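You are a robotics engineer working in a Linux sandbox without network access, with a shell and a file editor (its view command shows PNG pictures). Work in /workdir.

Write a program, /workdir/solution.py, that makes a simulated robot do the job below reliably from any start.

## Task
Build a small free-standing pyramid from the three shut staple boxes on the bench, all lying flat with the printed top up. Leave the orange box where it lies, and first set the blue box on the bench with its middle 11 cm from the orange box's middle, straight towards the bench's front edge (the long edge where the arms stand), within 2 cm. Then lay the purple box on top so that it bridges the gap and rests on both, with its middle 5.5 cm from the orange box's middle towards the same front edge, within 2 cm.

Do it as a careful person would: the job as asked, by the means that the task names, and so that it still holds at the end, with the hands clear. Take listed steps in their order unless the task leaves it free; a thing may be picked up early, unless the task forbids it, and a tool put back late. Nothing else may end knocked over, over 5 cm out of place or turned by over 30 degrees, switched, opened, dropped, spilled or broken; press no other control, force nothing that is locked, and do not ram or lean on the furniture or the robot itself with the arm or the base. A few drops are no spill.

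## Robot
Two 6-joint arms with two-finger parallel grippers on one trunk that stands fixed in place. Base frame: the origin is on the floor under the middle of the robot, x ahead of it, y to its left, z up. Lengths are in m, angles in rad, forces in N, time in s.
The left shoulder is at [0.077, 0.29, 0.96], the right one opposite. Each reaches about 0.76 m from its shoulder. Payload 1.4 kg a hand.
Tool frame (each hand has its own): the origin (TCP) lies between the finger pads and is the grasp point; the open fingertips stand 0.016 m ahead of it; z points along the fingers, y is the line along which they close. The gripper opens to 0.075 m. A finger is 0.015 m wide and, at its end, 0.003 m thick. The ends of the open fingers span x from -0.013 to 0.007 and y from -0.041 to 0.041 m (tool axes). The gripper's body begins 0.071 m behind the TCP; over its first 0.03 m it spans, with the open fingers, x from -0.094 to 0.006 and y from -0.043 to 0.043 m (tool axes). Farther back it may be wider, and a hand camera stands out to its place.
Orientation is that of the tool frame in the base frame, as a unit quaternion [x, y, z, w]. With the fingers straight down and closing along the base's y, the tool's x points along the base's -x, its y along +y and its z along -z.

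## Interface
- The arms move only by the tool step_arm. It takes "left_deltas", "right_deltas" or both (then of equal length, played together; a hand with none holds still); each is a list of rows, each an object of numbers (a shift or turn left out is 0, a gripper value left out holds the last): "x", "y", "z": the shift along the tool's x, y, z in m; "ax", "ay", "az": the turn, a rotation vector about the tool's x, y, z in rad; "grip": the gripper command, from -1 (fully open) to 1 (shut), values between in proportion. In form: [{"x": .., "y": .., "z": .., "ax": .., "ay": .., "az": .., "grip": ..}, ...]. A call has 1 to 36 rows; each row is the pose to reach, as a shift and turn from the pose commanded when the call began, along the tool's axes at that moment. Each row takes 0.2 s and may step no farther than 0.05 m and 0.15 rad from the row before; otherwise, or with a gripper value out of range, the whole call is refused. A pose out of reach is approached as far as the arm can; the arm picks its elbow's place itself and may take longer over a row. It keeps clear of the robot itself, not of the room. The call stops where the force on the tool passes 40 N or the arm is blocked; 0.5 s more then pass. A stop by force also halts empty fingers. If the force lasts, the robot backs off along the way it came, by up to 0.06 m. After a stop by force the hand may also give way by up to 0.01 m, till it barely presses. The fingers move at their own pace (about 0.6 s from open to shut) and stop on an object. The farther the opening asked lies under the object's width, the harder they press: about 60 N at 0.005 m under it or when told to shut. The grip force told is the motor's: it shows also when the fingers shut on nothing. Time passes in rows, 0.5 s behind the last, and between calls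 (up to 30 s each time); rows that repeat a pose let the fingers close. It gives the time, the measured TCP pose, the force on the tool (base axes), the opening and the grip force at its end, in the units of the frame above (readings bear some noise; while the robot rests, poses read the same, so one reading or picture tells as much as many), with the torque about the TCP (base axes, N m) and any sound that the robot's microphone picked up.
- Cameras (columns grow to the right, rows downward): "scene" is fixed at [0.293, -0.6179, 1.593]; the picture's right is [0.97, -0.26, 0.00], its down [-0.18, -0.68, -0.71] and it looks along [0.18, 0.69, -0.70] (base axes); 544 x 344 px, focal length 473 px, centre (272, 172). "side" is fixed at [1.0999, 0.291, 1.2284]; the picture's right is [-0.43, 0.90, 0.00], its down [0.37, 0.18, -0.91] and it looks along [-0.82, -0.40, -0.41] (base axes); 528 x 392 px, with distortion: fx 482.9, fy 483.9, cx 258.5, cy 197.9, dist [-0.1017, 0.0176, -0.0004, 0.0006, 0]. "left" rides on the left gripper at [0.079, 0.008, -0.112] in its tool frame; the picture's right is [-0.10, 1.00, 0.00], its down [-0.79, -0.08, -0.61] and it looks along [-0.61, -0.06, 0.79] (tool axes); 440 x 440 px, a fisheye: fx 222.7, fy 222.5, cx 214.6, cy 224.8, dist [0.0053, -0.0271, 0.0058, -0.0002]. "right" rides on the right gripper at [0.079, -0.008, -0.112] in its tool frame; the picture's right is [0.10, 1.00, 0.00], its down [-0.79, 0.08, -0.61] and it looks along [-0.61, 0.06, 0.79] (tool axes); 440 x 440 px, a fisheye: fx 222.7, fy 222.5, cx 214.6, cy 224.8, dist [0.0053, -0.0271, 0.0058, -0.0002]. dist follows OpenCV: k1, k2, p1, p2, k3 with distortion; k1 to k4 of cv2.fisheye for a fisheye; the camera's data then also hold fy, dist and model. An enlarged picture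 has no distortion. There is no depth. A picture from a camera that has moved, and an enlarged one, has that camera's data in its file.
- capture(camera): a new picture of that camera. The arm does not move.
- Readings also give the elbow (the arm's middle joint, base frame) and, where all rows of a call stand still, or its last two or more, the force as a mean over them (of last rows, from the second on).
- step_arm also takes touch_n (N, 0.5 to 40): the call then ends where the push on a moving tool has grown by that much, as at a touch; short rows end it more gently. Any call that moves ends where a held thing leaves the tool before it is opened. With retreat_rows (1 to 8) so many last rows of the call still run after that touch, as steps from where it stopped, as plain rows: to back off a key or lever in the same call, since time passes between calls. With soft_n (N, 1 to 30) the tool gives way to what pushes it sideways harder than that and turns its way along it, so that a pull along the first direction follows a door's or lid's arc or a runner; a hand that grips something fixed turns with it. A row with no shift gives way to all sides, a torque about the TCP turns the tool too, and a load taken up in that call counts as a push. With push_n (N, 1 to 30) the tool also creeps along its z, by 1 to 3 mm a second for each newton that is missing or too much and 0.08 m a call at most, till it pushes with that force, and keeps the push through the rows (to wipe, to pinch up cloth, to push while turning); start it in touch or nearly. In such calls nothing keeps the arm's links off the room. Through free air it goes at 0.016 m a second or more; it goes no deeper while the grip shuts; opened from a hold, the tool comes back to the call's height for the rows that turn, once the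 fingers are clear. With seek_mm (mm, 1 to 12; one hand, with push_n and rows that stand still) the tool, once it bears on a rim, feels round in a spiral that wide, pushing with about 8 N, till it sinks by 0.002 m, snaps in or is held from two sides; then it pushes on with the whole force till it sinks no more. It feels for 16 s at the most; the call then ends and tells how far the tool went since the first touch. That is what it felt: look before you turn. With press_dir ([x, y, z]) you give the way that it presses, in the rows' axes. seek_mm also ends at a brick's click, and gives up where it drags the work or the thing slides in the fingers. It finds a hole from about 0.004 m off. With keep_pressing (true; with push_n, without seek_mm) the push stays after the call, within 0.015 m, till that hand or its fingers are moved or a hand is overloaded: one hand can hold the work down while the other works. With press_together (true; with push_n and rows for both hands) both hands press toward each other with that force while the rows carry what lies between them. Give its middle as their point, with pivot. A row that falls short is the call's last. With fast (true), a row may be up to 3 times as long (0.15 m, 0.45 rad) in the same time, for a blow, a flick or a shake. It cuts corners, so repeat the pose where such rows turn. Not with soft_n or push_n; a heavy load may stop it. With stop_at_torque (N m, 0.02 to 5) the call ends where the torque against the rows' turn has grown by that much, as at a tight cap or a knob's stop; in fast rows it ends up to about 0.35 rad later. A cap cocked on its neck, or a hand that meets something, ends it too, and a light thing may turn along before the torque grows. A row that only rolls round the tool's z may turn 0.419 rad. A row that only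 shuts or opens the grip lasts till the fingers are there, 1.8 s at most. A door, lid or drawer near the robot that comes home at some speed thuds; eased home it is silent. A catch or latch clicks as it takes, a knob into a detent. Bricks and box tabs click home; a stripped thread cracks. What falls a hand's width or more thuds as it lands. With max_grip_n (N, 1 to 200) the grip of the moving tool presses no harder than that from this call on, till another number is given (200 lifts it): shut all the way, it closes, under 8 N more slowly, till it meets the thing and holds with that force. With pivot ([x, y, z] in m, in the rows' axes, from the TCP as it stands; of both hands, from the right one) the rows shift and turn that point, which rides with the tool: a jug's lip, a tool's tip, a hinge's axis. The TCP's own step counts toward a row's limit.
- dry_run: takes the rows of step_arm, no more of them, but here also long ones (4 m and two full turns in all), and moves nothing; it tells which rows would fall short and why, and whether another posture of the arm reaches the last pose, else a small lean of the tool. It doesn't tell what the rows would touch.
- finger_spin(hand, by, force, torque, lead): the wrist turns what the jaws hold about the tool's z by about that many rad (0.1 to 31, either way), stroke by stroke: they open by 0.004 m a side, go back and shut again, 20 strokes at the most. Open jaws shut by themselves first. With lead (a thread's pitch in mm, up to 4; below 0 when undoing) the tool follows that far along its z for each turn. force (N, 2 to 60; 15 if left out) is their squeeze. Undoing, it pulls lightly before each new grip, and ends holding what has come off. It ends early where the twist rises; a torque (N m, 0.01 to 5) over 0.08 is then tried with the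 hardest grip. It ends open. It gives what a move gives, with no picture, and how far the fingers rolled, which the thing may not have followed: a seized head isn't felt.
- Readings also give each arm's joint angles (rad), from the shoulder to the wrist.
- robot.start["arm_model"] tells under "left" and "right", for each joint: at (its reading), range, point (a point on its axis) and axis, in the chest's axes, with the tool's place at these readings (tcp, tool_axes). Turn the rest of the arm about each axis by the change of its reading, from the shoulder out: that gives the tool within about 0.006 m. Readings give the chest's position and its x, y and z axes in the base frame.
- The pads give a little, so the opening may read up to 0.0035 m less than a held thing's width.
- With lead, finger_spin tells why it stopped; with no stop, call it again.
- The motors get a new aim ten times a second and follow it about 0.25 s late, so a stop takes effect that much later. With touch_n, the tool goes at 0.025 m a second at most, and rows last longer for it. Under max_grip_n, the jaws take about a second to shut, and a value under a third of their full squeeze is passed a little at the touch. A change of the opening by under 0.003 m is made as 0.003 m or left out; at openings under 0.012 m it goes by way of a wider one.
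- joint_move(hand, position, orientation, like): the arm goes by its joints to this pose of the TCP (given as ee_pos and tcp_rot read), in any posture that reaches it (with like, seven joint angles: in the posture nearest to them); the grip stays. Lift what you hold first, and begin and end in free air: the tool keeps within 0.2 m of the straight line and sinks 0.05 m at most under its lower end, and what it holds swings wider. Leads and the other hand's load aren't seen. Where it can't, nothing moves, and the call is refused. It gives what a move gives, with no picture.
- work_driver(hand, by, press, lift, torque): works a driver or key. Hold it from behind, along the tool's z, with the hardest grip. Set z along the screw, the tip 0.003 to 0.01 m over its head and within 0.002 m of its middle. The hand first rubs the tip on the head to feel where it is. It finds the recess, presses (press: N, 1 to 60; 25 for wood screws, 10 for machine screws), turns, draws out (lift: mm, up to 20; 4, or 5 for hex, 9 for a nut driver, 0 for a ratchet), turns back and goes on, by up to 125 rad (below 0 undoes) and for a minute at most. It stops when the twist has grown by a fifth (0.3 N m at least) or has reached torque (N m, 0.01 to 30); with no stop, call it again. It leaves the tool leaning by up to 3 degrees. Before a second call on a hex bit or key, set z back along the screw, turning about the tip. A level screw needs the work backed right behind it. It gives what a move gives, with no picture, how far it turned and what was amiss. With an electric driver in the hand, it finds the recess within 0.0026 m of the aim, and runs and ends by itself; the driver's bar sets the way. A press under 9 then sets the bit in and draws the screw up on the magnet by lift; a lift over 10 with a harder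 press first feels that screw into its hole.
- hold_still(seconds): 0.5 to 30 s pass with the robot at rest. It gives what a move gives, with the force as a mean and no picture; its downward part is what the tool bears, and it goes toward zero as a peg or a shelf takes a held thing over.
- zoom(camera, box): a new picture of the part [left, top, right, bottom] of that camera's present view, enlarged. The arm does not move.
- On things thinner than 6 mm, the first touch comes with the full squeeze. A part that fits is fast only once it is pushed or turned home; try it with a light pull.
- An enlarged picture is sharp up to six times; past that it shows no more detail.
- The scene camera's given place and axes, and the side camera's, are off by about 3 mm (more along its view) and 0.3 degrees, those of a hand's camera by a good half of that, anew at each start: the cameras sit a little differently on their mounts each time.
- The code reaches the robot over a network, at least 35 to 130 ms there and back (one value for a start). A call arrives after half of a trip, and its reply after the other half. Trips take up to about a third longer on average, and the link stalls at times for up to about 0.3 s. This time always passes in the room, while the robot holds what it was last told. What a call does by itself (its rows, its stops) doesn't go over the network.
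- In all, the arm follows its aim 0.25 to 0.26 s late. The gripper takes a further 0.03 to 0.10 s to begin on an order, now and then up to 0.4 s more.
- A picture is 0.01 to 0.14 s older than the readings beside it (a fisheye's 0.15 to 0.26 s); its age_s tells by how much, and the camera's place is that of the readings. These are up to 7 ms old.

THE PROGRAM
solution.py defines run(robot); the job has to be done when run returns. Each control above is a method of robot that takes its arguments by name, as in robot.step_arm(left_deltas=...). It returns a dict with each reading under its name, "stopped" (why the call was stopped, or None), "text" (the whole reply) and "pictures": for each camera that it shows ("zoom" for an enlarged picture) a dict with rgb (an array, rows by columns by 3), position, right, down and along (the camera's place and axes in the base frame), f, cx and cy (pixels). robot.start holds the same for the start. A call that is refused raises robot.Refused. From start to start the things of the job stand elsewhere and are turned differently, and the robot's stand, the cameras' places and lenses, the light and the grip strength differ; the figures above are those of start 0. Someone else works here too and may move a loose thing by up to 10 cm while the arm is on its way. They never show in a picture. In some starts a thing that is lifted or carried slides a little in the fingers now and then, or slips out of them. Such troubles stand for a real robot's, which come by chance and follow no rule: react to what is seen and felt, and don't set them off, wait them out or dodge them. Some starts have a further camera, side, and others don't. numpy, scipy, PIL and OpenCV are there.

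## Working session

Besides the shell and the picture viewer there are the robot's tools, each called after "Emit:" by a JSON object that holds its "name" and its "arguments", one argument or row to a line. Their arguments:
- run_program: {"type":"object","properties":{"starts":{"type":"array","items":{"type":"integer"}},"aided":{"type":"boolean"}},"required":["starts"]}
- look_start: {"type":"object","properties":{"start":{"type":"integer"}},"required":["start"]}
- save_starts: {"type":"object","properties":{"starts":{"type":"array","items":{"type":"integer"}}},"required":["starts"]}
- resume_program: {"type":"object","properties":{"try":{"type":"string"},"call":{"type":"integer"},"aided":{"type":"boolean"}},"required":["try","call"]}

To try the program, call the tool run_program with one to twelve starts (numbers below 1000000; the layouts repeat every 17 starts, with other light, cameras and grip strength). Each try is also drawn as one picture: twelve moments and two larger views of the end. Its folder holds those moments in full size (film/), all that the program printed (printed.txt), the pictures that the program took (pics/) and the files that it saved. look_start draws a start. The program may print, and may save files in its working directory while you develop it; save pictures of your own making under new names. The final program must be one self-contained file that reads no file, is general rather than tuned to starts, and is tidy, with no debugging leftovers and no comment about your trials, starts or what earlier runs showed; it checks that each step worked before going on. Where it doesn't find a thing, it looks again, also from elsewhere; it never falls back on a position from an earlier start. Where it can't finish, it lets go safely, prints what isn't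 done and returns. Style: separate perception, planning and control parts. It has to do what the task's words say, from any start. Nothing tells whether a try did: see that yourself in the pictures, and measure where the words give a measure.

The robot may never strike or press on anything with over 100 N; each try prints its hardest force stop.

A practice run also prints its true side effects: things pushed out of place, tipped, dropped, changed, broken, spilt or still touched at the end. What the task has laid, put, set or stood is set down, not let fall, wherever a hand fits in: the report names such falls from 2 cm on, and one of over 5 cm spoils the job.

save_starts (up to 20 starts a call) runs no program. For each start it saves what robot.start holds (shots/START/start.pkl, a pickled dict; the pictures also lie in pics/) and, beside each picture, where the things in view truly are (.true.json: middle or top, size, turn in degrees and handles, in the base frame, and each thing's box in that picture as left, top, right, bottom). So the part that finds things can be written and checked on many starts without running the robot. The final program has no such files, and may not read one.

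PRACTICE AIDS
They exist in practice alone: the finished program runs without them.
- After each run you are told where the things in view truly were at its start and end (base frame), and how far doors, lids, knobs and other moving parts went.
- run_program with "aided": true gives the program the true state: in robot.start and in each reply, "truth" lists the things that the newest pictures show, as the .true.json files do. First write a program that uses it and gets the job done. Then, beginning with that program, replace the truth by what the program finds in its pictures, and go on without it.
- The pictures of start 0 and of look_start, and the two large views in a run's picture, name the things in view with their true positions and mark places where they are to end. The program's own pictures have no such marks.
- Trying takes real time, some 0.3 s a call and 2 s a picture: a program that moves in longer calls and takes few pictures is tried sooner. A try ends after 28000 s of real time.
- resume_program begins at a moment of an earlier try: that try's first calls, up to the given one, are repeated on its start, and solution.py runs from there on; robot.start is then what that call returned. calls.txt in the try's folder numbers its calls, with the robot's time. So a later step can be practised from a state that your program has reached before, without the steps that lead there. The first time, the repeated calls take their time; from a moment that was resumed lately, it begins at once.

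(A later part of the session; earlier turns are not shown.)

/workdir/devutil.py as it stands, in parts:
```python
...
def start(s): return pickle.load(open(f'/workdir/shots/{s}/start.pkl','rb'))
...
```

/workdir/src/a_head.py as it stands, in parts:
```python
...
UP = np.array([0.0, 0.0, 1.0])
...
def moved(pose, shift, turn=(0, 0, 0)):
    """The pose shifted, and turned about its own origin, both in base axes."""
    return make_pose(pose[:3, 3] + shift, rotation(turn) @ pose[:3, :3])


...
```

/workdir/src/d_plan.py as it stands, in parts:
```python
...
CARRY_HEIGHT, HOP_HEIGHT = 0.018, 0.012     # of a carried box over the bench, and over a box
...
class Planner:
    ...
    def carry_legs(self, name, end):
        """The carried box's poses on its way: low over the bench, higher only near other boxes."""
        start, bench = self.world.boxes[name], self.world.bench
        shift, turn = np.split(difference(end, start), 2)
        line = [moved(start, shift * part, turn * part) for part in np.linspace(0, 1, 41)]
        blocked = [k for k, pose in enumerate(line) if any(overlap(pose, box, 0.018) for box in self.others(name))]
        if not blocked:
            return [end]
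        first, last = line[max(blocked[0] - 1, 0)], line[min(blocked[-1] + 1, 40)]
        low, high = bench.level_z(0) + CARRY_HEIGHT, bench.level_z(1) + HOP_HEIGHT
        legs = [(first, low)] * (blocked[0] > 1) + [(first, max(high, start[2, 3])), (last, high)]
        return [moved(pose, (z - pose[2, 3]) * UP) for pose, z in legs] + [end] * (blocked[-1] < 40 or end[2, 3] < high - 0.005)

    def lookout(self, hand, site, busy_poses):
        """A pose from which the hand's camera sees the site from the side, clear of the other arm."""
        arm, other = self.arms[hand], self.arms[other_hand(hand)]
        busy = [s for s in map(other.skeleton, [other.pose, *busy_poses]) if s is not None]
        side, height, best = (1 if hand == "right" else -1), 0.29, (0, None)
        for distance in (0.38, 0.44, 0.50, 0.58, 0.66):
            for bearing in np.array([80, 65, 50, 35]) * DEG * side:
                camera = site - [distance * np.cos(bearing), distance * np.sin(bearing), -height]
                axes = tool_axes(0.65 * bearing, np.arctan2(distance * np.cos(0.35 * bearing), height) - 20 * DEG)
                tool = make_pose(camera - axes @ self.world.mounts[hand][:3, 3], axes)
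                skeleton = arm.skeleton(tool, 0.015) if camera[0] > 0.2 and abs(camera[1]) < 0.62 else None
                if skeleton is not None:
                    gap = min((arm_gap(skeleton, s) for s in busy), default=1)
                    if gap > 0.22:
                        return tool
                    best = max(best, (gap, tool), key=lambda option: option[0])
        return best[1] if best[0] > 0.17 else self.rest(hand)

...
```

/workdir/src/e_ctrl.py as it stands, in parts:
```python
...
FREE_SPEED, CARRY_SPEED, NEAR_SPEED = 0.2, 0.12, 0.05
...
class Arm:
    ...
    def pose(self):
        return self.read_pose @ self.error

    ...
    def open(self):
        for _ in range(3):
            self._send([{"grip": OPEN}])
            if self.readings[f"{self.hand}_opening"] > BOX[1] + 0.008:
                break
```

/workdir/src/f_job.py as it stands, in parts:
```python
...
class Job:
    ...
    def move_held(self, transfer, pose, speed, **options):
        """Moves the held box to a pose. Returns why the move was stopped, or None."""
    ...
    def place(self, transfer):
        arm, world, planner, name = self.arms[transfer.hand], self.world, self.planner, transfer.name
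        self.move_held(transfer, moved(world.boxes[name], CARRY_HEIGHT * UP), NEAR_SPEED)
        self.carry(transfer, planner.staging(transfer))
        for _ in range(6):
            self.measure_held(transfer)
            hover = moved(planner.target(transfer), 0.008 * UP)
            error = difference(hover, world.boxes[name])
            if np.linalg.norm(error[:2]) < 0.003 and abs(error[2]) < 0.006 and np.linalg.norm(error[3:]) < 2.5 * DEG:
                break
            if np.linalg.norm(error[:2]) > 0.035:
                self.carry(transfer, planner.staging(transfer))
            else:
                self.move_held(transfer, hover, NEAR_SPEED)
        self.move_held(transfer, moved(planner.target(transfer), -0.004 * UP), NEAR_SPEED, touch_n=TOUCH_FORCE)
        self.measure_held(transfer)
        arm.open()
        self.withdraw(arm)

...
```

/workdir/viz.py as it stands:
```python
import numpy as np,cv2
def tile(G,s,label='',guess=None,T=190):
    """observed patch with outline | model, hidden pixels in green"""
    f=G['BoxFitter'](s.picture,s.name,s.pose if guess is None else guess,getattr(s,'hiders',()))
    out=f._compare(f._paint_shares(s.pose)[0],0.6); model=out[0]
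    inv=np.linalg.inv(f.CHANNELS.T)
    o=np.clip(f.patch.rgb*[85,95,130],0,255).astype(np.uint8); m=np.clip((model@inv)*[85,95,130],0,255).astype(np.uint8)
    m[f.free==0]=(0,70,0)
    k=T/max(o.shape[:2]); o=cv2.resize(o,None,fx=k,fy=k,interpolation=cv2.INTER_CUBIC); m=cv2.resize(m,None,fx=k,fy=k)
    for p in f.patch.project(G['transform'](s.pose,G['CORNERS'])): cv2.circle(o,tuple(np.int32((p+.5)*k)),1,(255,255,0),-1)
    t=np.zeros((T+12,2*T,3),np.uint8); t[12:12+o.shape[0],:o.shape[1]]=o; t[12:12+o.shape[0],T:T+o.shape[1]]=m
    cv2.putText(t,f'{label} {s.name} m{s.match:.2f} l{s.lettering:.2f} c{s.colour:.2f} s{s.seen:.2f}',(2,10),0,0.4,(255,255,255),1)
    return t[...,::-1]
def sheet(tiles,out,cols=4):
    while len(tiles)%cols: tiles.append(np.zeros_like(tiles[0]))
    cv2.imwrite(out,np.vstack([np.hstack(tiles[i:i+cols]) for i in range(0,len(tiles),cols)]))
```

```bash
cd /workdir && python - <<'E'
import re
p='src/d_plan.py'
s=open(p).read()
old=s[s.index("        legs = [(first, low)] * (blocked[0] > 1)"):s.index("    def lookout(")]
new='''        legs = [(first, low)] if blocked[0] > 1 else []
        legs += [(first, max(high, start[2, 3])), (last, high)]
        legs = [moved(pose, (z - pose[2, 3]) * UP) for pose, z in legs]
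        return legs if np.allclose(legs[-1], end, atol=0.002) else legs + [end]

'''
s=s.replace(old,new)
open(p,'w').write(s)
p='src/f_job.py'
s=open(p).read()
s=s.replace('''        self.move_held(transfer, moved(world.boxes[name], CARRY_HEIGHT * UP), NEAR_SPEED)
''','''        lifted = moved(world.boxes[name], CARRY_HEIGHT * UP)
        for _ in range(3):
            self.move_held(transfer, lifted, NEAR_SPEED)
            if world.boxes[name][2, 3] > lifted[2, 3] - 0.006:
                break
''')
open(p,'w').write(s)
E
./build.sh dev; cat build.sh; cat devutil.py; cat summ.py
```

```text
1228 solution.py
#!/bin/bash
cd /workdir
cat src/[a-f]_*.py > solution.py
[ "$1" = dev ] && cat src/z_dev.py >> solution.py
python3 -m py_compile solution.py; wc -l solution.py
import pickle,json,numpy as np,cv2
def truth(s):
    B=sorted([t['centre'] for t in json.load(open(f'/workdir/shots/{s%17}/pics/000_scene.true.json'))['things'] if t['name']=='stock staple box'],key=lambda c:c[1])
    return dict(zip(('blue','orange','purple'),map(np.array,B)))
def start(s): return pickle.load(open(f'/workdir/shots/{s}/start.pkl','rb'))
def proj(p,X):
    R=np.array([p['right'],p['down'],p['along']]); c=(X-p['position'])@R.T
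    m=p.get('model'); d=p.get('dist')
    if m=='fisheye':
        r=np.hypot(c[...,0],c[...,1]); th=np.arctan2(r,c[...,2]); s=th*(1+d[0]*th**2+d[1]*th**4+d[2]*th**6+d[3]*th**8)/r
        x,y=c[...,0]*s,c[...,1]*s
    else:
        x,y=c[...,0]/c[...,2],c[...,1]/c[...,2]
        if m=='radial':
            r2=x*x+y*y;k=1+d[0]*r2+d[1]*r2**2; x,y=x*k,y*k
    return np.stack([p['f']*x+p['cx'],p.get('fy',p['f'])*y+p['cy']],-1)
import pickle,json,glob,sys
import numpy as np
for s in map(int,sys.argv[1:]):
    d=pickle.load(open(f'shots/{s}/start.pkl','rb'))
    print('==',s,'cams',list(d['pictures']) if 'pictures' in d else [k for k in d if isinstance(d[k],dict)], 'L',d['left_ee_pos'],'R',d['right_ee_pos'],'chest',d['chest position'],d['chest axes'][0])
    seen={}
    for f in glob.glob(f'shots/{s}/pics/*.true.json'):
        for t in json.load(open(f))['things']:
            k=(t['name'],tuple(t.get('centre',t.get('top',[]))))
            seen.setdefault(k,[t,[]])[1].append(f.split('_')[-1].split('.')[0])
    for k,(t,c) in sorted(seen.items()):
        if 'flap' in k[0]: continue
        print('  ',k,t.get('size'),t.get('yaw'),c)
    p=d['pictures']['scene']; print('   scene',p['position'],p['along'],p['f'],p['rgb'].shape,p.get('model'))
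```

Emit:
{"name": "run_program", "arguments": {
  "starts": [0,1,2,3,17,19]
}}

```text
start 0: the program ran to its end; ended at 304 s after 306 calls; force stops 0; side effects: none; picture: runs/007_start0/film.png
truly, at the start (base frame, m): stock staple box middle [0.56, -0.164, 0.795], turned -90.0 degrees; main bench top [0.81, -0.46, 0.78], turned -90.0 degrees; stock staple box middle [0.539, 0.165, 0.795], turned -90.0 degrees; stock staple box flap middle [0.491, 0.165, 0.798], turned to -0.0 degrees (shut 0.0, open 90.0); seat wadding middle [0.329, -0.779, 0.841], its own corners [[0.405, -0.63, 0.852], [0.231, -0.9, 0.854], [0.231, -0.957, 0.829], [0.442, -0.611, 0.829]], 86% lying open; stock staple box flap middle [0.634, 0.049, 0.798], turned to -0.0 degrees (shut 0.0, open 90.0); stock staple box flap middle [0.512, -0.164, 0.798], turned to -0.0 degrees (shut 0.0, open 90.0); stock staple box middle [0.682, 0.049, 0.795], turned -90.0 degrees
truly, at the end (base frame, m): stock staple box middle [0.571, 0.047, 0.795], turned -88.0 degrees; main bench top [0.81, -0.46, 0.78], turned -90.0 degrees; stock staple box middle [0.541, 0.161, 0.795], turned -93.0 degrees; stock staple box flap middle [0.493, 0.163, 0.798], turned to -0.0 degrees (shut 0.0, open 90.0); stock staple box flap middle [0.523, 0.046, 0.798], turned to -0.0 degrees (shut 0.0, open 90.0); stock staple box flap middle [0.634, 0.049, 0.798], turned to -0.0 degrees (shut 0.0, open 90.0); stock staple box middle [0.682, 0.049, 0.795], turned -90.0 degrees; magazine cover middle [0.695, 0.507, 0.813], slid to 0.0 (shut 0.0, open 0.095); air stapler middle [0.746, 0.515, 0.803], turned 88.0 degrees; staple strip middle [0.713, -0.405, 0.783], turned 143.0 degrees; staple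 strip middle [0.679, -0.452, 0.783], turned 172.0 degrees; staple strip middle [0.685, -0.464, 0.788], turned -155.0 degrees
truly, parts that move: stock staple box flap turns from 0 (shut) to 90 (open) degrees: -0 at the start, -0 to -0 on the way, -0 at the end; stock staple box flap turns from 0 (shut) to 90 (open) degrees: -0 at the start, -0 to -0 on the way, -0 at the end; stock staple box flap turns from 0 (shut) to 90 (open) degrees: -0 at the start, -0 to -0 on the way, -0 at the end; magazine cover slides from 0 (shut) to 95 (open) mm: 0 at the start, 0 to 0 on the way, 0 at the end; stapler trigger turns from 0 (shut) to 17 (open) degrees: -0 at the start, -0 to -0 on the way, -0 at the end; stock staple box flap turns from 0 (shut) to 90 (open) degrees: -0 at the start, -0 to -0 on the way, -0 at the end; stock staple box flap turns from 0 (shut) to 90 (open) degrees: -0 at the start, -0 to -0 on the way, -0 at the end; stock staple box flap turns from 0 (shut) to 90 (open) degrees: -0 at the start, -0 to -0 on the way, -0 at the end
the purple box is not where it was
the purple box is not where it was
the purple box is not where it was
the purple box is not where it was
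the purple box is not where it was
the purple box is not where it was
the purple box is not where it was
the purple box is not where it was
the purple box is not where it was
the purple box is not where it was
the purple box is not where it was
the purple box is not where it was
the purple box is not where it was

start 1: the program ran to its end; ended at 91 s after 98 calls; force stops 0; side effects: none; picture: runs/007_start1/film.png
truly, at the start (base frame, m): stock staple box middle [0.476, -0.018, 0.795], turned -90.0 degrees; main bench top [0.81, -0.46, 0.78], turned -90.0 degrees; stock staple box middle [0.456, 0.374, 0.795], turned -90.0 degrees; stock staple box flap middle [0.408, 0.374, 0.798], turned to -0.0 degrees (shut 0.0, open 90.0); stock staple box flap middle [0.635, 0.192, 0.798], turned to -0.0 degrees (shut 0.0, open 90.0); stock staple box flap middle [0.428, -0.018, 0.798], turned to -0.0 degrees (shut 0.0, open 90.0); stock staple box middle [0.683, 0.192, 0.795], turned -90.0 degrees; magazine cover middle [0.695, 0.507, 0.813], slid to 0.0 (shut 0.0, open 0.095); seat wadding middle [0.329, -0.779, 0.841], its own corners [[0.405, -0.63, 0.852], [0.231, -0.9, 0.854], [0.231, -0.957, 0.829], [0.442, -0.611, 0.829]], 86% lying open; staple strip middle [0.679, -0.452, 0.783], turned 172.0 degrees; staple strip middle [0.685, -0.464, 0.788], turned -155.0 degrees; stapler trigger middle [0.729, 0.466, 0.803], turned to -0.0 degrees (shut 0.0, open 17.0); staple strip middle [0.696, -0.475, 0.789], turned -153.0 degrees; staple strip middle [0.713, -0.405, 0.783], turned 143.0 degrees; staple strip middle [0.696, -0.509, 0.783], turned -174.0 degrees
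truly, at the end (base frame, m): stock staple box middle [0.574, 0.192, 0.795], turned -90.0 degrees; main bench top [0.81, -0.46, 0.78], turned -90.0 degrees; stock staple box middle [0.63, 0.191, 0.825], turned -90.0 degrees; stock staple box flap middle [0.582, 0.191, 0.828], turned to -0.0 degrees (shut 0.0, open 90.0); stock staple box flap middle [0.526, 0.192, 0.798], turned to -0.0 degrees (shut 0.0, open 90.0); stock staple box middle [0.683, 0.192, 0.795], turned -90.0 degrees; stapler trigger middle [0.729, 0.466, 0.803], turned to -0.0 degrees (shut 0.0, open 17.0); magazine cover middle [0.695, 0.507, 0.813], slid to 0.0 (shut 0.0, open 0.095); air stapler middle [0.746, 0.515, 0.803], turned 88.0 degrees; orange stapler catch middle [0.721, 0.583, 0.816], slid to -0.0 (shut 0.0, open 0.01)
truly, parts that move: stock staple box flap turns from 0 (shut) to 90 (open) degrees: -0 at the start, -0 to -0 on the way, -0 at the end; stock staple box flap turns from 0 (shut) to 90 (open) degrees: -0 at the start, -0 to 0.1 on the way, 0.1 at the end; stock staple box flap turns from 0 (shut) to 90 (open) degrees: -0 at the start, -0 to -0 on the way, -0 at the end; magazine cover slides from 0 (shut) to 95 (open) mm: 0 at the start, 0 to 0 on the way, 0 at the end; stapler trigger turns from 0 (shut) to 17 (open) degrees: -0 at the start, -0 to -0 on the way, -0 at the end; stock staple box flap turns from 0 (shut) to 90 (open) degrees: -0 at the start, -0 to -0 on the way, -0 at the end; stock staple box flap turns from 0 (shut) to 90 (open) degrees: -0 at the start, -0 to -0 on the way, -0 at the end; stock staple box flap turns from 0 (shut) to 90 (open) degrees: -0 at the start, -0 to -0 on the way, -0 at the end
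done

start 2: the program ran to its end; ended at 187 s after 178 calls; force stops 0; side effects: none; picture: runs/007_start2/film.png
truly, at the start (base frame, m): stock staple box middle [0.583, -0.371, 0.795], turned -90.0 degrees; main bench top [0.76, -0.51, 0.78], turned -90.0 degrees; stock staple box middle [0.566, 0.11, 0.795], turned -90.0 degrees; stock staple box flap middle [0.518, 0.11, 0.798], turned to -0.0 degrees (shut 0.0, open 90.0); stock staple box flap middle [0.535, -0.371, 0.798], turned to -0.0 degrees (shut 0.0, open 90.0); stock staple box flap middle [0.636, 0.011, 0.798], turned to -0.0 degrees (shut 0.0, open 90.0); seat wadding middle [0.279, -0.829, 0.841], its own corners [[0.355, -0.68, 0.852], [0.181, -0.95, 0.854], [0.181, -1.007, 0.829], [0.392, -0.661, 0.829]], 86% lying open; stock staple box middle [0.684, 0.011, 0.795], turned -90.0 degrees; staple strip middle [0.629, -0.502, 0.783], turned 172.0 degrees; staple strip middle [0.635, -0.514, 0.788], turned -155.0 degrees
truly, at the end (base frame, m): stock staple box middle [0.573, 0.009, 0.795], turned -89.0 degrees; main bench top [0.76, -0.51, 0.78], turned -90.0 degrees; stock staple box middle [0.629, 0.007, 0.825], turned -90.0 degrees; stock staple box flap middle [0.581, 0.007, 0.828], turned to -0.0 degrees (shut 0.0, open 90.0); stock staple box flap middle [0.525, 0.009, 0.798], turned to -0.0 degrees (shut 0.0, open 90.0); stock staple box flap middle [0.636, 0.011, 0.798], turned to -0.0 degrees (shut 0.0, open 90.0); stock staple box middle [0.684, 0.011, 0.795], turned -90.0 degrees; staple strip middle [0.663, -0.455, 0.783], turned 143.0 degrees; staple strip middle [0.629, -0.502, 0.783], turned 172.0 degrees; staple strip middle [0.635, -0.514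, 0.788], turned -155.0 degrees; staple strip middle [0.646, -0.525, 0.789], turned -153.0 degrees; staple strip middle [0.673, -0.513, 0.783], turned 172.0 degrees
truly, parts that move: stock staple box flap turns from 0 (shut) to 90 (open) degrees: -0 at the start, -0 to -0 on the way, -0 at the end; stock staple box flap turns from 0 (shut) to 90 (open) degrees: -0 at the start, -0 to -0 on the way, -0 at the end; stock staple box flap turns from 0 (shut) to 90 (open) degrees: -0 at the start, -0 to -0 on the way, -0 at the end; magazine cover slides from 0 (shut) to 95 (open) mm: 0 at the start, 0 to 0 on the way, 0 at the end; stapler trigger turns from 0 (shut) to 17 (open) degrees: -0 at the start, -0 to -0 on the way, -0 at the end; orange stapler catch slides from 0 (shut) to 10 (open) mm: -0 at the start, -0 to -0 on the way, -0 at the end; stock staple box flap turns from 0 (shut) to 90 (open) degrees: -0 at the start, -0 to -0 on the way, -0 at the end; stock staple box flap turns from 0 (shut) to 90 (open) degrees: -0 at the start, -0 to -0 on the way, -0 at the end
the purple box is not where it was
the purple box is not where it was
the purple box is not where it was
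the purple box is not where it was
done

start 3: the program ran to its end; ended at 92 s after 93 calls; force stops 0; side effects: none; picture: runs/007_start3/film.png
truly, at the start (base frame, m): stock staple box middle [0.405, -0.373, 0.795], turned -90.0 degrees; main bench top [0.76, -0.46, 0.78], turned -90.0 degrees; stock staple box middle [0.384, 0.07, 0.795], turned -90.0 degrees; stock staple box flap middle [0.336, 0.07, 0.798], turned to -0.0 degrees (shut 0.0, open 90.0); stock staple box flap middle [0.357, -0.373, 0.798], turned to -0.0 degrees (shut 0.0, open 90.0); stock staple box flap middle [0.571, -0.094, 0.798], turned to -0.0 degrees (shut 0.0, open 90.0); stock staple box middle [0.619, -0.094, 0.795], turned -90.0 degrees
truly, at the end (base frame, m): stock staple box middle [0.51, -0.091, 0.795], turned -90.0 degrees; main bench top [0.76, -0.46, 0.78], turned -90.0 degrees; stock staple box middle [0.562, -0.093, 0.825], turned -91.0 degrees; stock staple box flap middle [0.513, -0.093, 0.828], turned to -0.0 degrees (shut 0.0, open 90.0); stock staple box flap middle [0.571, -0.094, 0.798], turned to 0.1 degrees (shut 0.0, open 90.0); stock staple box flap middle [0.462, -0.091, 0.798], turned to -0.0 degrees (shut 0.0, open 90.0); stock staple box middle [0.619, -0.094, 0.795], turned -90.0 degrees; staple strip middle [0.663, -0.405, 0.783], turned 143.0 degrees; magazine cover middle [0.645, 0.507, 0.813], slid to 0.0 (shut 0.0, open 0.095); stapler trigger middle [0.679, 0.466, 0.803], turned to -0.0 degrees (shut 0.0, open 17.0); staple strip middle [0.629, -0.452, 0.783], turned 172.0 degrees; staple strip middle [0.635, -0.464, 0.788], turned -155.0 degrees; air stapler middle [0.696, 0.515, 0.803], turned 88.0 degrees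; staple strip middle [0.646, -0.475, 0.789], turned -153.0 degrees; staple strip middle [0.673, -0.463, 0.783], turned 172.0 degrees; orange stapler catch middle [0.671, 0.583, 0.816], slid to -0.0 (shut 0.0, open 0.01)
truly, parts that move: stock staple box flap turns from 0 (shut) to 90 (open) degrees: -0 at the start, -0 to -0 on the way, -0 at the end; stock staple box flap turns from 0 (shut) to 90 (open) degrees: -0 at the start, -0 to -0 on the way, -0 at the end; stock staple box flap turns from 0 (shut) to 90 (open) degrees: -0 at the start, -0 to 0.1 on the way, 0.1 at the end; stapler trigger turns from 0 (shut) to 17 (open) degrees: -0 at the start, -0 to -0 on the way, -0 at the end; stock staple box flap turns from 0 (shut) to 90 (open) degrees: -0 at the start, -0 to -0 on the way, -0 at the end; stock staple box flap turns from 0 (shut) to 90 (open) degrees: -0 at the start, -0 to -0 on the way, -0 at the end; stock staple box flap turns from 0 (shut) to 90 (open) degrees: -0 at the start, -0 to -0 on the way, -0 at the end; stock staple box flap turns from 0 (shut) to 90 (open) degrees: -0 at the start, -0 to -0 on the way, -0 at the end
done

start 17: the program ran to its end; ended at 266 s after 248 calls; force stops 0; side effects: none; picture: runs/007_start17/film.png
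truly, at the start (base frame, m): stock staple box middle [0.56, -0.164, 0.795], turned -90.0 degrees; main bench top [0.81, -0.46, 0.78], turned -90.0 degrees; stock staple box middle [0.539, 0.165, 0.795], turned -90.0 degrees; stock staple box flap middle [0.491, 0.165, 0.798], turned to -0.0 degrees (shut 0.0, open 90.0); seat wadding middle [0.329, -0.779, 0.841], its own corners [[0.405, -0.63, 0.852], [0.231, -0.9, 0.854], [0.231, -0.957, 0.829], [0.442, -0.611, 0.829]], 86% lying open; stock staple box flap middle [0.512, -0.164, 0.798], turned to -0.0 degrees (shut 0.0, open 90.0); staple strip middle [0.679, -0.452, 0.783], turned 172.0 degrees; stock staple box flap middle [0.634, 0.049, 0.798], turned to -0.0 degrees (shut 0.0, open 90.0)
truly, at the end (base frame, m): stock staple box middle [0.56, -0.165, 0.795], turned -90.0 degrees; main bench top [0.81, -0.46, 0.78], turned -90.0 degrees; stock staple box middle [0.539, 0.165, 0.795], turned -90.0 degrees; stock staple box flap middle [0.512, -0.165, 0.798], turned to -0.0 degrees (shut 0.0, open 90.0); stock staple box flap middle [0.634, 0.049, 0.798], turned to -0.0 degrees (shut 0.0, open 90.0); stock staple box middle [0.682, 0.049, 0.795], turned -90.0 degrees; stock staple box flap middle [0.491, 0.165, 0.798], turned to -0.0 degrees (shut 0.0, open 90.0); staple strip middle [0.713, -0.405, 0.783], turned 143.0 degrees; staple strip middle [0.679, -0.452, 0.783], turned 172.0 degrees; staple strip middle [0.685, -0.463, 0.788], turned -155.0 degrees; staple strip middle [0.696, -0.475, 0.789], turned -153.0 degrees; staple strip middle [0.723, -0.463, 0.783], turned 172.0 degrees; staple strip middle [0.71, -0.485, 0.783], turned 177.0 degrees; magazine cover middle [0.695, 0.507, 0.813],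 slid to 0.0 (shut 0.0, open 0.095); staple strip middle [0.696, -0.508, 0.783], turned -174.0 degrees; stapler trigger middle [0.729, 0.466, 0.803], turned to -0.0 degrees (shut 0.0, open 17.0)
truly, parts that move: stock staple box flap turns from 0 (shut) to 90 (open) degrees: -0 at the start, -0 to -0 on the way, -0 at the end; stock staple box flap turns from 0 (shut) to 90 (open) degrees: -0 at the start, -0 to -0 on the way, -0 at the end; stock staple box flap turns from 0 (shut) to 90 (open) degrees: -0 at the start, -0 to -0 on the way, -0 at the end; magazine cover slides from 0 (shut) to 95 (open) mm: 0 at the start, 0 to 0 on the way, 0 at the end; stapler trigger turns from 0 (shut) to 17 (open) degrees: -0 at the start, -0 to -0 on the way, -0 at the end; stock staple box flap turns from 0 (shut) to 90 (open) degrees: -0 at the start, -0 to -0 on the way, -0 at the end
the blue box is not where it was
the blue box is not where it was
the blue box is not where it was
the blue box is not where it was
the blue box is not where it was
the blue box is not where it was
the blue box is not where it was
the blue box is not where it was
the blue box is not where it was
the blue box is not where it was
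the blue box is not where it was
the blue box is not where it was
the blue box is not where it was
the blue box is not where it was

start 19: the program ran to its end; ended at 137 s after 130 calls; force stops 0; side effects: none; picture: runs/007_start19/film.png
truly, at the start (base frame, m): stock staple box middle [0.583, -0.371, 0.795], turned -90.0 degrees; main bench top [0.76, -0.51, 0.78], turned -90.0 degrees; stock staple box middle [0.566, 0.11, 0.795], turned -90.0 degrees; stock staple box flap middle [0.518, 0.11, 0.798], turned to -0.0 degrees (shut 0.0, open 90.0); stock staple box flap middle [0.535, -0.371, 0.798], turned to -0.0 degrees (shut 0.0, open 90.0); seat wadding middle [0.279, -0.829, 0.841], its own corners [[0.355, -0.68, 0.852], [0.181, -0.95, 0.854], [0.181, -1.007, 0.829], [0.392, -0.661, 0.829]], 86% lying open; stock staple box flap middle [0.636, 0.011, 0.798], turned to -0.0 degrees (shut 0.0, open 90.0)
truly, at the end (base frame, m): stock staple box middle [0.569, 0.016, 0.795], turned -90.0 degrees; main bench top [0.76, -0.51, 0.78], turned -90.0 degrees; stock staple box middle [0.635, 0.015, 0.825], turned -91.0 degrees; stock staple box flap middle [0.587, 0.016, 0.828], turned to -0.0 degrees (shut 0.0, open 90.0); stock staple box flap middle [0.521, 0.016, 0.798], turned to -0.0 degrees (shut 0.0, open 90.0); stock staple box flap middle [0.642, 0.006, 0.798], turned to 2.4 degrees (shut 0.0, open 90.0); stock staple box middle [0.691, 0.007, 0.795], turned -89.0 degrees; stapler trigger middle [0.679, 0.416, 0.803], turned to -0.0 degrees (shut 0.0, open 17.0); staple strip middle [0.663, -0.455, 0.783], turned 143.0 degrees; staple strip middle [0.629, -0.502, 0.783], turned 172.0 degrees; air stapler middle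 [0.696, 0.465, 0.803], turned 88.0 degrees; staple strip middle [0.635, -0.514, 0.788], turned -155.0 degrees; staple strip middle [0.646, -0.525, 0.789], turned -153.0 degrees; magazine cover middle [0.645, 0.457, 0.813], slid to 0.0 (shut 0.0, open 0.095); staple strip middle [0.994, -0.05, 0.783], turned -90.0 degrees
truly, parts that move: stock staple box flap turns from 0 (shut) to 90 (open) degrees: -0 at the start, -0 to -0 on the way, -0 at the end; stock staple box flap turns from 0 (shut) to 90 (open) degrees: -0 at the start, -0 to -0 on the way, -0 at the end; stock staple box flap turns from 0 (shut) to 90 (open) degrees: -0 at the start, -0 to -0 on the way, -0 at the end; magazine cover slides from 0 (shut) to 95 (open) mm: 0 at the start, 0 to 0 on the way, 0 at the end; stapler trigger turns from 0 (shut) to 17 (open) degrees: -0 at the start, -0 to -0 on the way, -0 at the end; orange stapler catch slides from 0 (shut) to 10 (open) mm: -0 at the start, -0 to -0 on the way, -0 at the end; stock staple box flap turns from 0 (shut) to 90 (open) degrees: -0 at the start, -0 to -0 on the way, -0 at the end; stock staple box flap turns from 0 (shut) to 90 (open) degrees: -0 at the start, -0 to -0 on the way, -0 at the end
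the purple box is not where it was
done
```

```bash
cd /workdir && export OMP_NUM_THREADS=1 OPENBLAS_NUM_THREADS=1; cat replay.py; head -60 runs/007_start17/log.txt; echo; grep -n -B6 "not where" runs/007_start0/log.txt | head -60
```

```text
import sys,glob,pickle
exec(''.join(open(f).read() for f in sorted(glob.glob('/workdir/src/[a-f]_*.py'))))
import viz
def load(run):
    L,F=pickle.load(open(f'/workdir/runs/{run}/fits.pkl','rb')); return L,F
def pic(L,i):
    c,d,corr=L[i]; d=dict(d); d['rgb']=cv2.imdecode(d['rgb'],1); return Picture(c,d,corr)
def refit(p,name,guess,hiders):
    r=track_box(p,name,guess,hiders); ok=r is not None
    if r is None: r=BoxFitter(p,name,guess,hiders).run(guess,(3.0,1.8,1.1))
    r.hiders=hiders; return r,ok
if __name__=='__main__':
    T=[]
    for run in sys.argv[1:]:
        L,F=load(run); n=0
        for i,name,guess,hiders,res in F:
            p=pic(L,i)
            if p.camera in HANDS and np.linalg.norm(guess[:3,3]-p.position)<0.26 and n<10:
                r,ok=refit(p,name,guess,hiders); n+=1
                T.append(viz.tile(globals(),r,f'{i}{p.camera[0]} {"ok" if ok else "NO"}',guess))
    viz.sheet(T,'m1.png')
  LOOK sc:b(0.95,0.85,1.0) sc:o(0.96,0.82,1.0) sc:p(0.95,0.79,1.0) ri:b(0.93,0.68,0.3) ri:o(0.97,0.76,1.0) ri:p(0.98,0.83,0.9) le:p(0.94,0.79,1.0) le:o(0.96,0.79,1.0) si:o(0.95,0.86,1.0) si:b(0.94,0.85,1.0) si:p(0.94,0.81,1.0)
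      blue [563.3 -164.8 794.6][0.0 0.2 -0.0] lv 0
      orange [685.4 47.8 794.7][0.1 0.2 0.3] lv 0
      purple [543.0 162.5 794.6][-0.0 0.0 0.1] lv 0
      E l[8.8 -5.6 2.2][-0.7 -1.8 2.8] r[6.2 3.9 -0.5][-0.2 0.6 -2.1]
SURVEY missing set() z 0.7796 front [-1000.0 0.8 0.0] t 0.0 cpu 8
TRANSFER ('blue', 'right', 'lean 45', '[0.0 0.0 7.0]', np.False_, False)
  t12.0 l move->[452 310 1069] err [2.2 -14.1 1.0][-1.8 1.8 -0.8] F[-4.2, -1.0, -3.7] op 0.075 gf 0.1  
  t15.6 r move->[493 -165 873] err [-14.1 5.7 8.8][1.4 0.5 0.6] F[-3.1, -2.1, 0.6] op 0.075 gf 0.0  
  LOOK ri:b(0.94,0.81,1.0)
      blue [560.2 -158.4 794.6][-0.0 -0.0 1.9] lv 0
      E r[-0.3 0.3 -2.1][0.8 0.8 -0.0]
  t17.9 r move->[545 -159 838] err [0.7 2.4 1.8][0.3 -0.3 -0.1] F[-4.7, -1.7, 1.5] op 0.075 gf 0.1  
  LOOK ri:b(0.91,0.82,1.0)
      blue [562.8 -164.4 794.6][-0.0 -0.0 1.8] lv 0 in r tool [20.4 -8.5 43.3]
      E r[-0.3 0.2 -2.0][0.6 0.7 -0.0]
  t19.3 r move->[548 -165 838] err [0.7 1.0 1.7][-0.1 -0.4 -0.3] F[-4.5, -0.7, 0.3] op 0.075 gf 0.0  
  LOOK ri:b(0.91,0.82,1.0)
      blue [562.4 -164.5 794.6][-0.0 -0.0 1.8] lv 0 in r tool [22.3 -1.0 41.1]
      E r[-0.2 0.3 -2.0][0.7 0.6 0.0]
  t22.1 r move->[562 -165 802] err [0.2 -1.5 -0.6][0.1 0.2 -0.0] F[-4.6, -1.4, 0.7] op 0.075 gf 0.1 touch 
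the blue box is not where it was
  open 0.075 [-4.3, -1.3, -3.2]
  open 0.075 [-3.7, -1.5, 0.9]
  t26.1 r move->[549 -167 833] err [3.2 0.0 -6.3][0.1 0.0 0.1] F[4.2, 1.2, -2.1] op 0.075 gf 0.1  
  t27.7 r move->[513 -168 921] err [-0.8 0.2 -1.0][-0.0 0.4 0.4] F[3.1, 1.0, -0.5] op 0.075 gf 0.1  
  LOOK sc:b(0.95,0.85,1.0) sc:o(0.96,0.81,1.0) sc:p(0.95,0.80,1.0) ri:b(0.94,0.85,1.0) ri:p(0.93,0.82,0.5) ri:o(0.97,0.81,1.0) le:p(0.95,0.85,0.8) le:o(0.98,0.80,0.8) le:b(0.97,0.84,0.8) si:o(0.95,0.86,1.0) si:b(0.94,0.84,1.0) si:p(0.94,0.82,1.0)
      blue [564.6 -164.2 794.6][-0.1 0.1 0.0] lv 0
      orange [685.6 48.5 794.6][-0.0 0.1 0.2] lv 0
      purple [543.8 163.5 794.6][0.1 0.1 0.1] lv 0
      E l[4.1 -2.2 1.6][-0.4 -0.8 2.4] r[3.9 -1.5 -3.5][0.6 0.7 -2.0]
SURVEY missing set() z 0.7796 front [-1000.0 0.8 0.0] t 27.7 cpu 12
TRANSFER ('blue', 'right', 'lean 45', '[0.0 0.0 7.0]', np.False_, False)
  t32.6 l move->[453 311 1069] err [3.6 0.7 -3.7][0.1 0.6 0.0] F[4.6, 0.2, 3.0] op 0.075 gf 0.1  
  t33.8 r move->[494 -164 872] err [-0.0 0.3 4.6][-0.1 -0.2 -0.0] F[4.7, 0.0, -0.5] op 0.075 gf 0.0  
  LOOK ri:b(0.94,0.82,1.0)
      blue [559.8 -158.9 794.6][-0.0 -0.0 2.0] lv 0
      E r[-0.3 0.3 -2.4][0.7 0.8 0.0]
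  t35.8 r move->[545 -159 838] err [-4.8 -2.0 2.1][-0.2 0.1 -0.5] F[-4.3, -1.3, 0.7] op 0.075 gf 0.1  
  LOOK ri:b(0.91,0.83,1.0)
      blue [562.7 -164.3 794.6][-0.0 -0.0 1.8] lv 0 in r tool [16.5 -3.1 48.2]
      E r[-0.2 0.2 -1.9][0.5 0.6 -0.0]
  t37.3 r move->[548 -165 838] err [1.0 0.1 0.5][0.0 -0.1 0.0] F[-5.3, -1.7, 0.7] op 0.075 gf 0.1  
  LOOK ri:b(0.91,0.82,1.0)
      blue [562.3 -164.7 794.6][-0.0 -0.0 1.8] lv 0 in r tool [21.2 -0.5 40.4]
      E r[-0.2 0.2 -1.9][0.6 0.6 -0.0]
  t40.0 r move->[562 -165 802] err [0.5 0.8 0.3][0.1 -0.0 0.0] F[-3.8, -0.7, 0.9] op 0.075 gf 0.0 touch 
the blue box is not where it was
  open 0.075 [4.3, 0.5, 1.5]
  open 0.075 [-4.3, -0.3, 1.4]
  t44.0 r move->[550 -164 834] err [4.8 0.0 -5.9][0.1 -0.1 0.2] F[3.4, 1.5, -1.8] op 0.075 gf 0.0  
  t45.6 r move->[513 -165 922] err [-1.8 1.4 -0.5][0.0 0.1 0.5] F[4.1, 0.8, -0.6] op 0.075 gf 0.0  
  LOOK sc:b(0.95,0.85,1.0) sc:o(0.96,0.81,1.0) sc:p(0.95,0.80,1.0) ri:b(0.94,0.85,1.0) ri:p(0.83,0.50,0.3) ri:o(0.96,0.81,1.0) le:p(0.96,0.85,0.8) le:o(0.97,0.82,0.8) le:b(0.97,0.85,0.8) si:o(0.95,0.86,1.0) si:b(0.93,0.84,1.0) si:p(0.94,0.81,1.0)
      blue [564.3 -163.8 794.7][-0.1 0.1 -0.1] lv 0
      orange [685.6 48.6 794.7][0.0 0.1 0.2] lv 0
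      purple [542.6 164.4 794.5][0.1 0.1 0.1] lv 0
      E l[2.2 -1.2 1.1][-0.5 -0.9 2.5] r[4.2 -1.3 -3.5][0.8 0.9 -2.3]
SURVEY missing set() z 0.7796 front [-1000.0 0.8 0.0] t 45.6 cpu 17
TRANSFER ('blue', 'right', 'lean 45', '[0.0 0.0 7.0]', np.False_, False)
  t51.0 l move->[453 311 1069] err [-0.0 1.0 0.4][-0.1 -0.3 0.1] F[3.4, 0.5, 1.7] op 0.075 gf 0.2  

71-      E l[0.7 -0.6 5.4][-1.1 -1.1 -0.0]
72-  t58.8 l move->[528 166 840] err [2.4 -0.3 0.2][-0.1 -0.3 0.4] F[1.9, -1.5, 1.1] op 0.0749 gf 0.1  
73-  LOOK le:p(0.91,0.77,1.0)
74-      purple [540.6 165.2 796.9][0.0 0.0 -2.8] lv 0 in l tool [20.5 0.3 39.5]
75-      E l[0.7 -0.9 5.6][-1.4 -1.2 -0.0]
76-  t61.5 l move->[541 165 804] err [-6.7 2.0 -2.0][0.3 1.1 -0.7] F[-4.9, 0.7, 1.5] op 0.0749 gf 0.1 touch 
77:the purple box is not where it was
--
105-      E l[0.5 -0.6 5.8][-1.3 -1.2 -0.0]
106-  t79.5 l move->[542 165 804] err [-6.6 3.0 -1.1][0.3 0.7 0.0] F[-3.5, 0.9, 1.4] op 0.0749 gf 0.0 touch 
107-  LOOK le:p(0.91,0.63,1.0)
108-      purple [541.0 161.7 796.9][0.0 -0.0 -7.5] lv 0 in l tool [-3.5 -6.2 7.5]
109-      E l[-0.9 -0.6 3.3][-1.1 1.7 -0.0]
110-  t81.1 l move->[541 162 804] err [2.7 -1.5 2.3][0.1 -0.1 0.1] F[-0.6, -0.1, 1.2] op 0.0749 gf 0.0  
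111:the purple box is not where it was
--
143-      E l[0.6 -0.6 5.7][-1.3 -1.3 0.0]
144-  t101.5 l move->[543 163 804] err [-6.7 3.6 -1.8][0.5 0.9 0.3] F[-3.5, 0.2, 1.1] op 0.0749 gf 0.1 touch 
145-  LOOK le:p(0.90,0.60,1.0)
146-      purple [541.7 159.8 796.9][0.0 -0.0 -9.1] lv 0 in l tool [-4.3 -6.9 7.0]
147-      E l[-1.0 -0.5 3.0][-0.9 1.9 -0.0]
148-  t103.2 l move->[542 160 804] err [4.6 -0.9 2.0][-0.1 -0.4 -0.0] F[0.8, -1.1, 1.4] op 0.0749 gf 0.1  
149:the purple box is not where it was
--
177-      E l[0.5 -0.6 5.6][-1.5 -1.2 -0.0]
178-  t121.8 l move->[543 161 804] err [-7.8 3.0 -3.7][0.3 1.2 0.1] F[-5.1, 1.6, 1.9] op 0.0749 gf 0.0 touch 
179-  LOOK le:p(0.91,0.72,1.0)
180-      purple [542.7 159.4 796.9][0.0 -0.0 -7.7] lv 0 in l tool [-6.3 -4.3 6.8]
181-      E l[-0.8 -0.5 3.3][-0.9 1.4 -0.0]
182-  t123.2 l move->[543 159 804] err [5.0 -1.2 3.3][0.1 -0.7 -0.1] F[0.4, -1.6, 1.8] op 0.0749 gf 0.1  
183:the purple box is not where it was
--
211-      E l[0.5 -0.5 5.5][-1.2 -1.2 -0.0]
212-  t141.8 l move->[544 161 804] err [-5.5 2.4 -1.2][0.2 0.6 -0.1] F[-3.3, 1.0, 1.7] op 0.0749 gf 0.1 touch 
213-  LOOK le:p(0.90,0.64,1.0)
214-      purple [542.3 158.9 796.9][0.0 -0.0 -8.8] lv 0 in l tool [-2.7 -4.1 6.4]
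215-      E l[-1.0 -0.6 2.7][-1.1 1.9 -0.0]
216-  t143.3 l move->[542 159 804] err [3.2 -0.8 0.7][0.1 -0.4 0.2] F[-1.1, 0.4, 1.0] op 0.0749 gf 0.1  
217:the purple box is not where it was
--
241-      E l[0.5 -0.6 5.7][-1.4 -1.1 0.0]
242-  t161.2 l move->[543 161 804] err [-3.8 1.6 -2.2][0.4 0.7 0.0] F[-3.5, -0.2, 1.2] op 0.0749 gf 0.0 touch 
243-  LOOK le:p(0.91,0.71,1.0)
244-      purple [542.3 159.4 796.9][0.0 -0.0 -7.9] lv 0 in l tool [-2.2 -2.9 4.4]
245-      E l[-0.9 -0.6 2.8][-1.2 1.7 -0.0]
246-  t162.7 l move->[542 159 804] err [3.2 -0.2 -1.6][-0.1 0.1 -0.3] F[1.3, -0.4, 0.2] op 0.0749 gf 0.1  
247:the purple box is not where it was
--
271-      E l[0.5 -0.5 5.7][-1.3 -1.2 -0.0]
272-  t180.0 l move->[543 162 804] err [-3.7 2.0 -0.5][0.1 0.6 0.1] F[-4.1, 0.7, 1.9] op 0.0749 gf 0.1 touch 
273-  LOOK le:p(0.90,0.64,1.0)
274-      purple [542.2 159.6 796.9][0.0 -0.0 -7.9] lv 0 in l tool [-1.2 -3.5 5.7]
275-      E l[-1.1 -0.6 2.7][-1.1 2.1 -0.0]
276-  t181.5 l move->[542 160 804] err [4.6 -0.4 0.7][0.1 -0.3 0.4] F[-0.6, 0.0, 0.7] op 0.0749 gf 0.0  
277:the purple box is not where it was
--
301-      E l[0.5 -0.5 5.6][-1.2 -1.1 0.0]
302-  t198.8 l move->[543 161 804] err [-1.9 1.3 0.0][-0.2 0.7 -0.0] F[-4.4, 1.0, 0.6] op 0.0749 gf 0.2 touch 
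303-  LOOK le:p(0.90,0.58,1.0)
304-      purple [542.2 158.4 796.9][0.0 -0.0 -9.5] lv 0 in l tool [0.2 -4.1 4.9]
```

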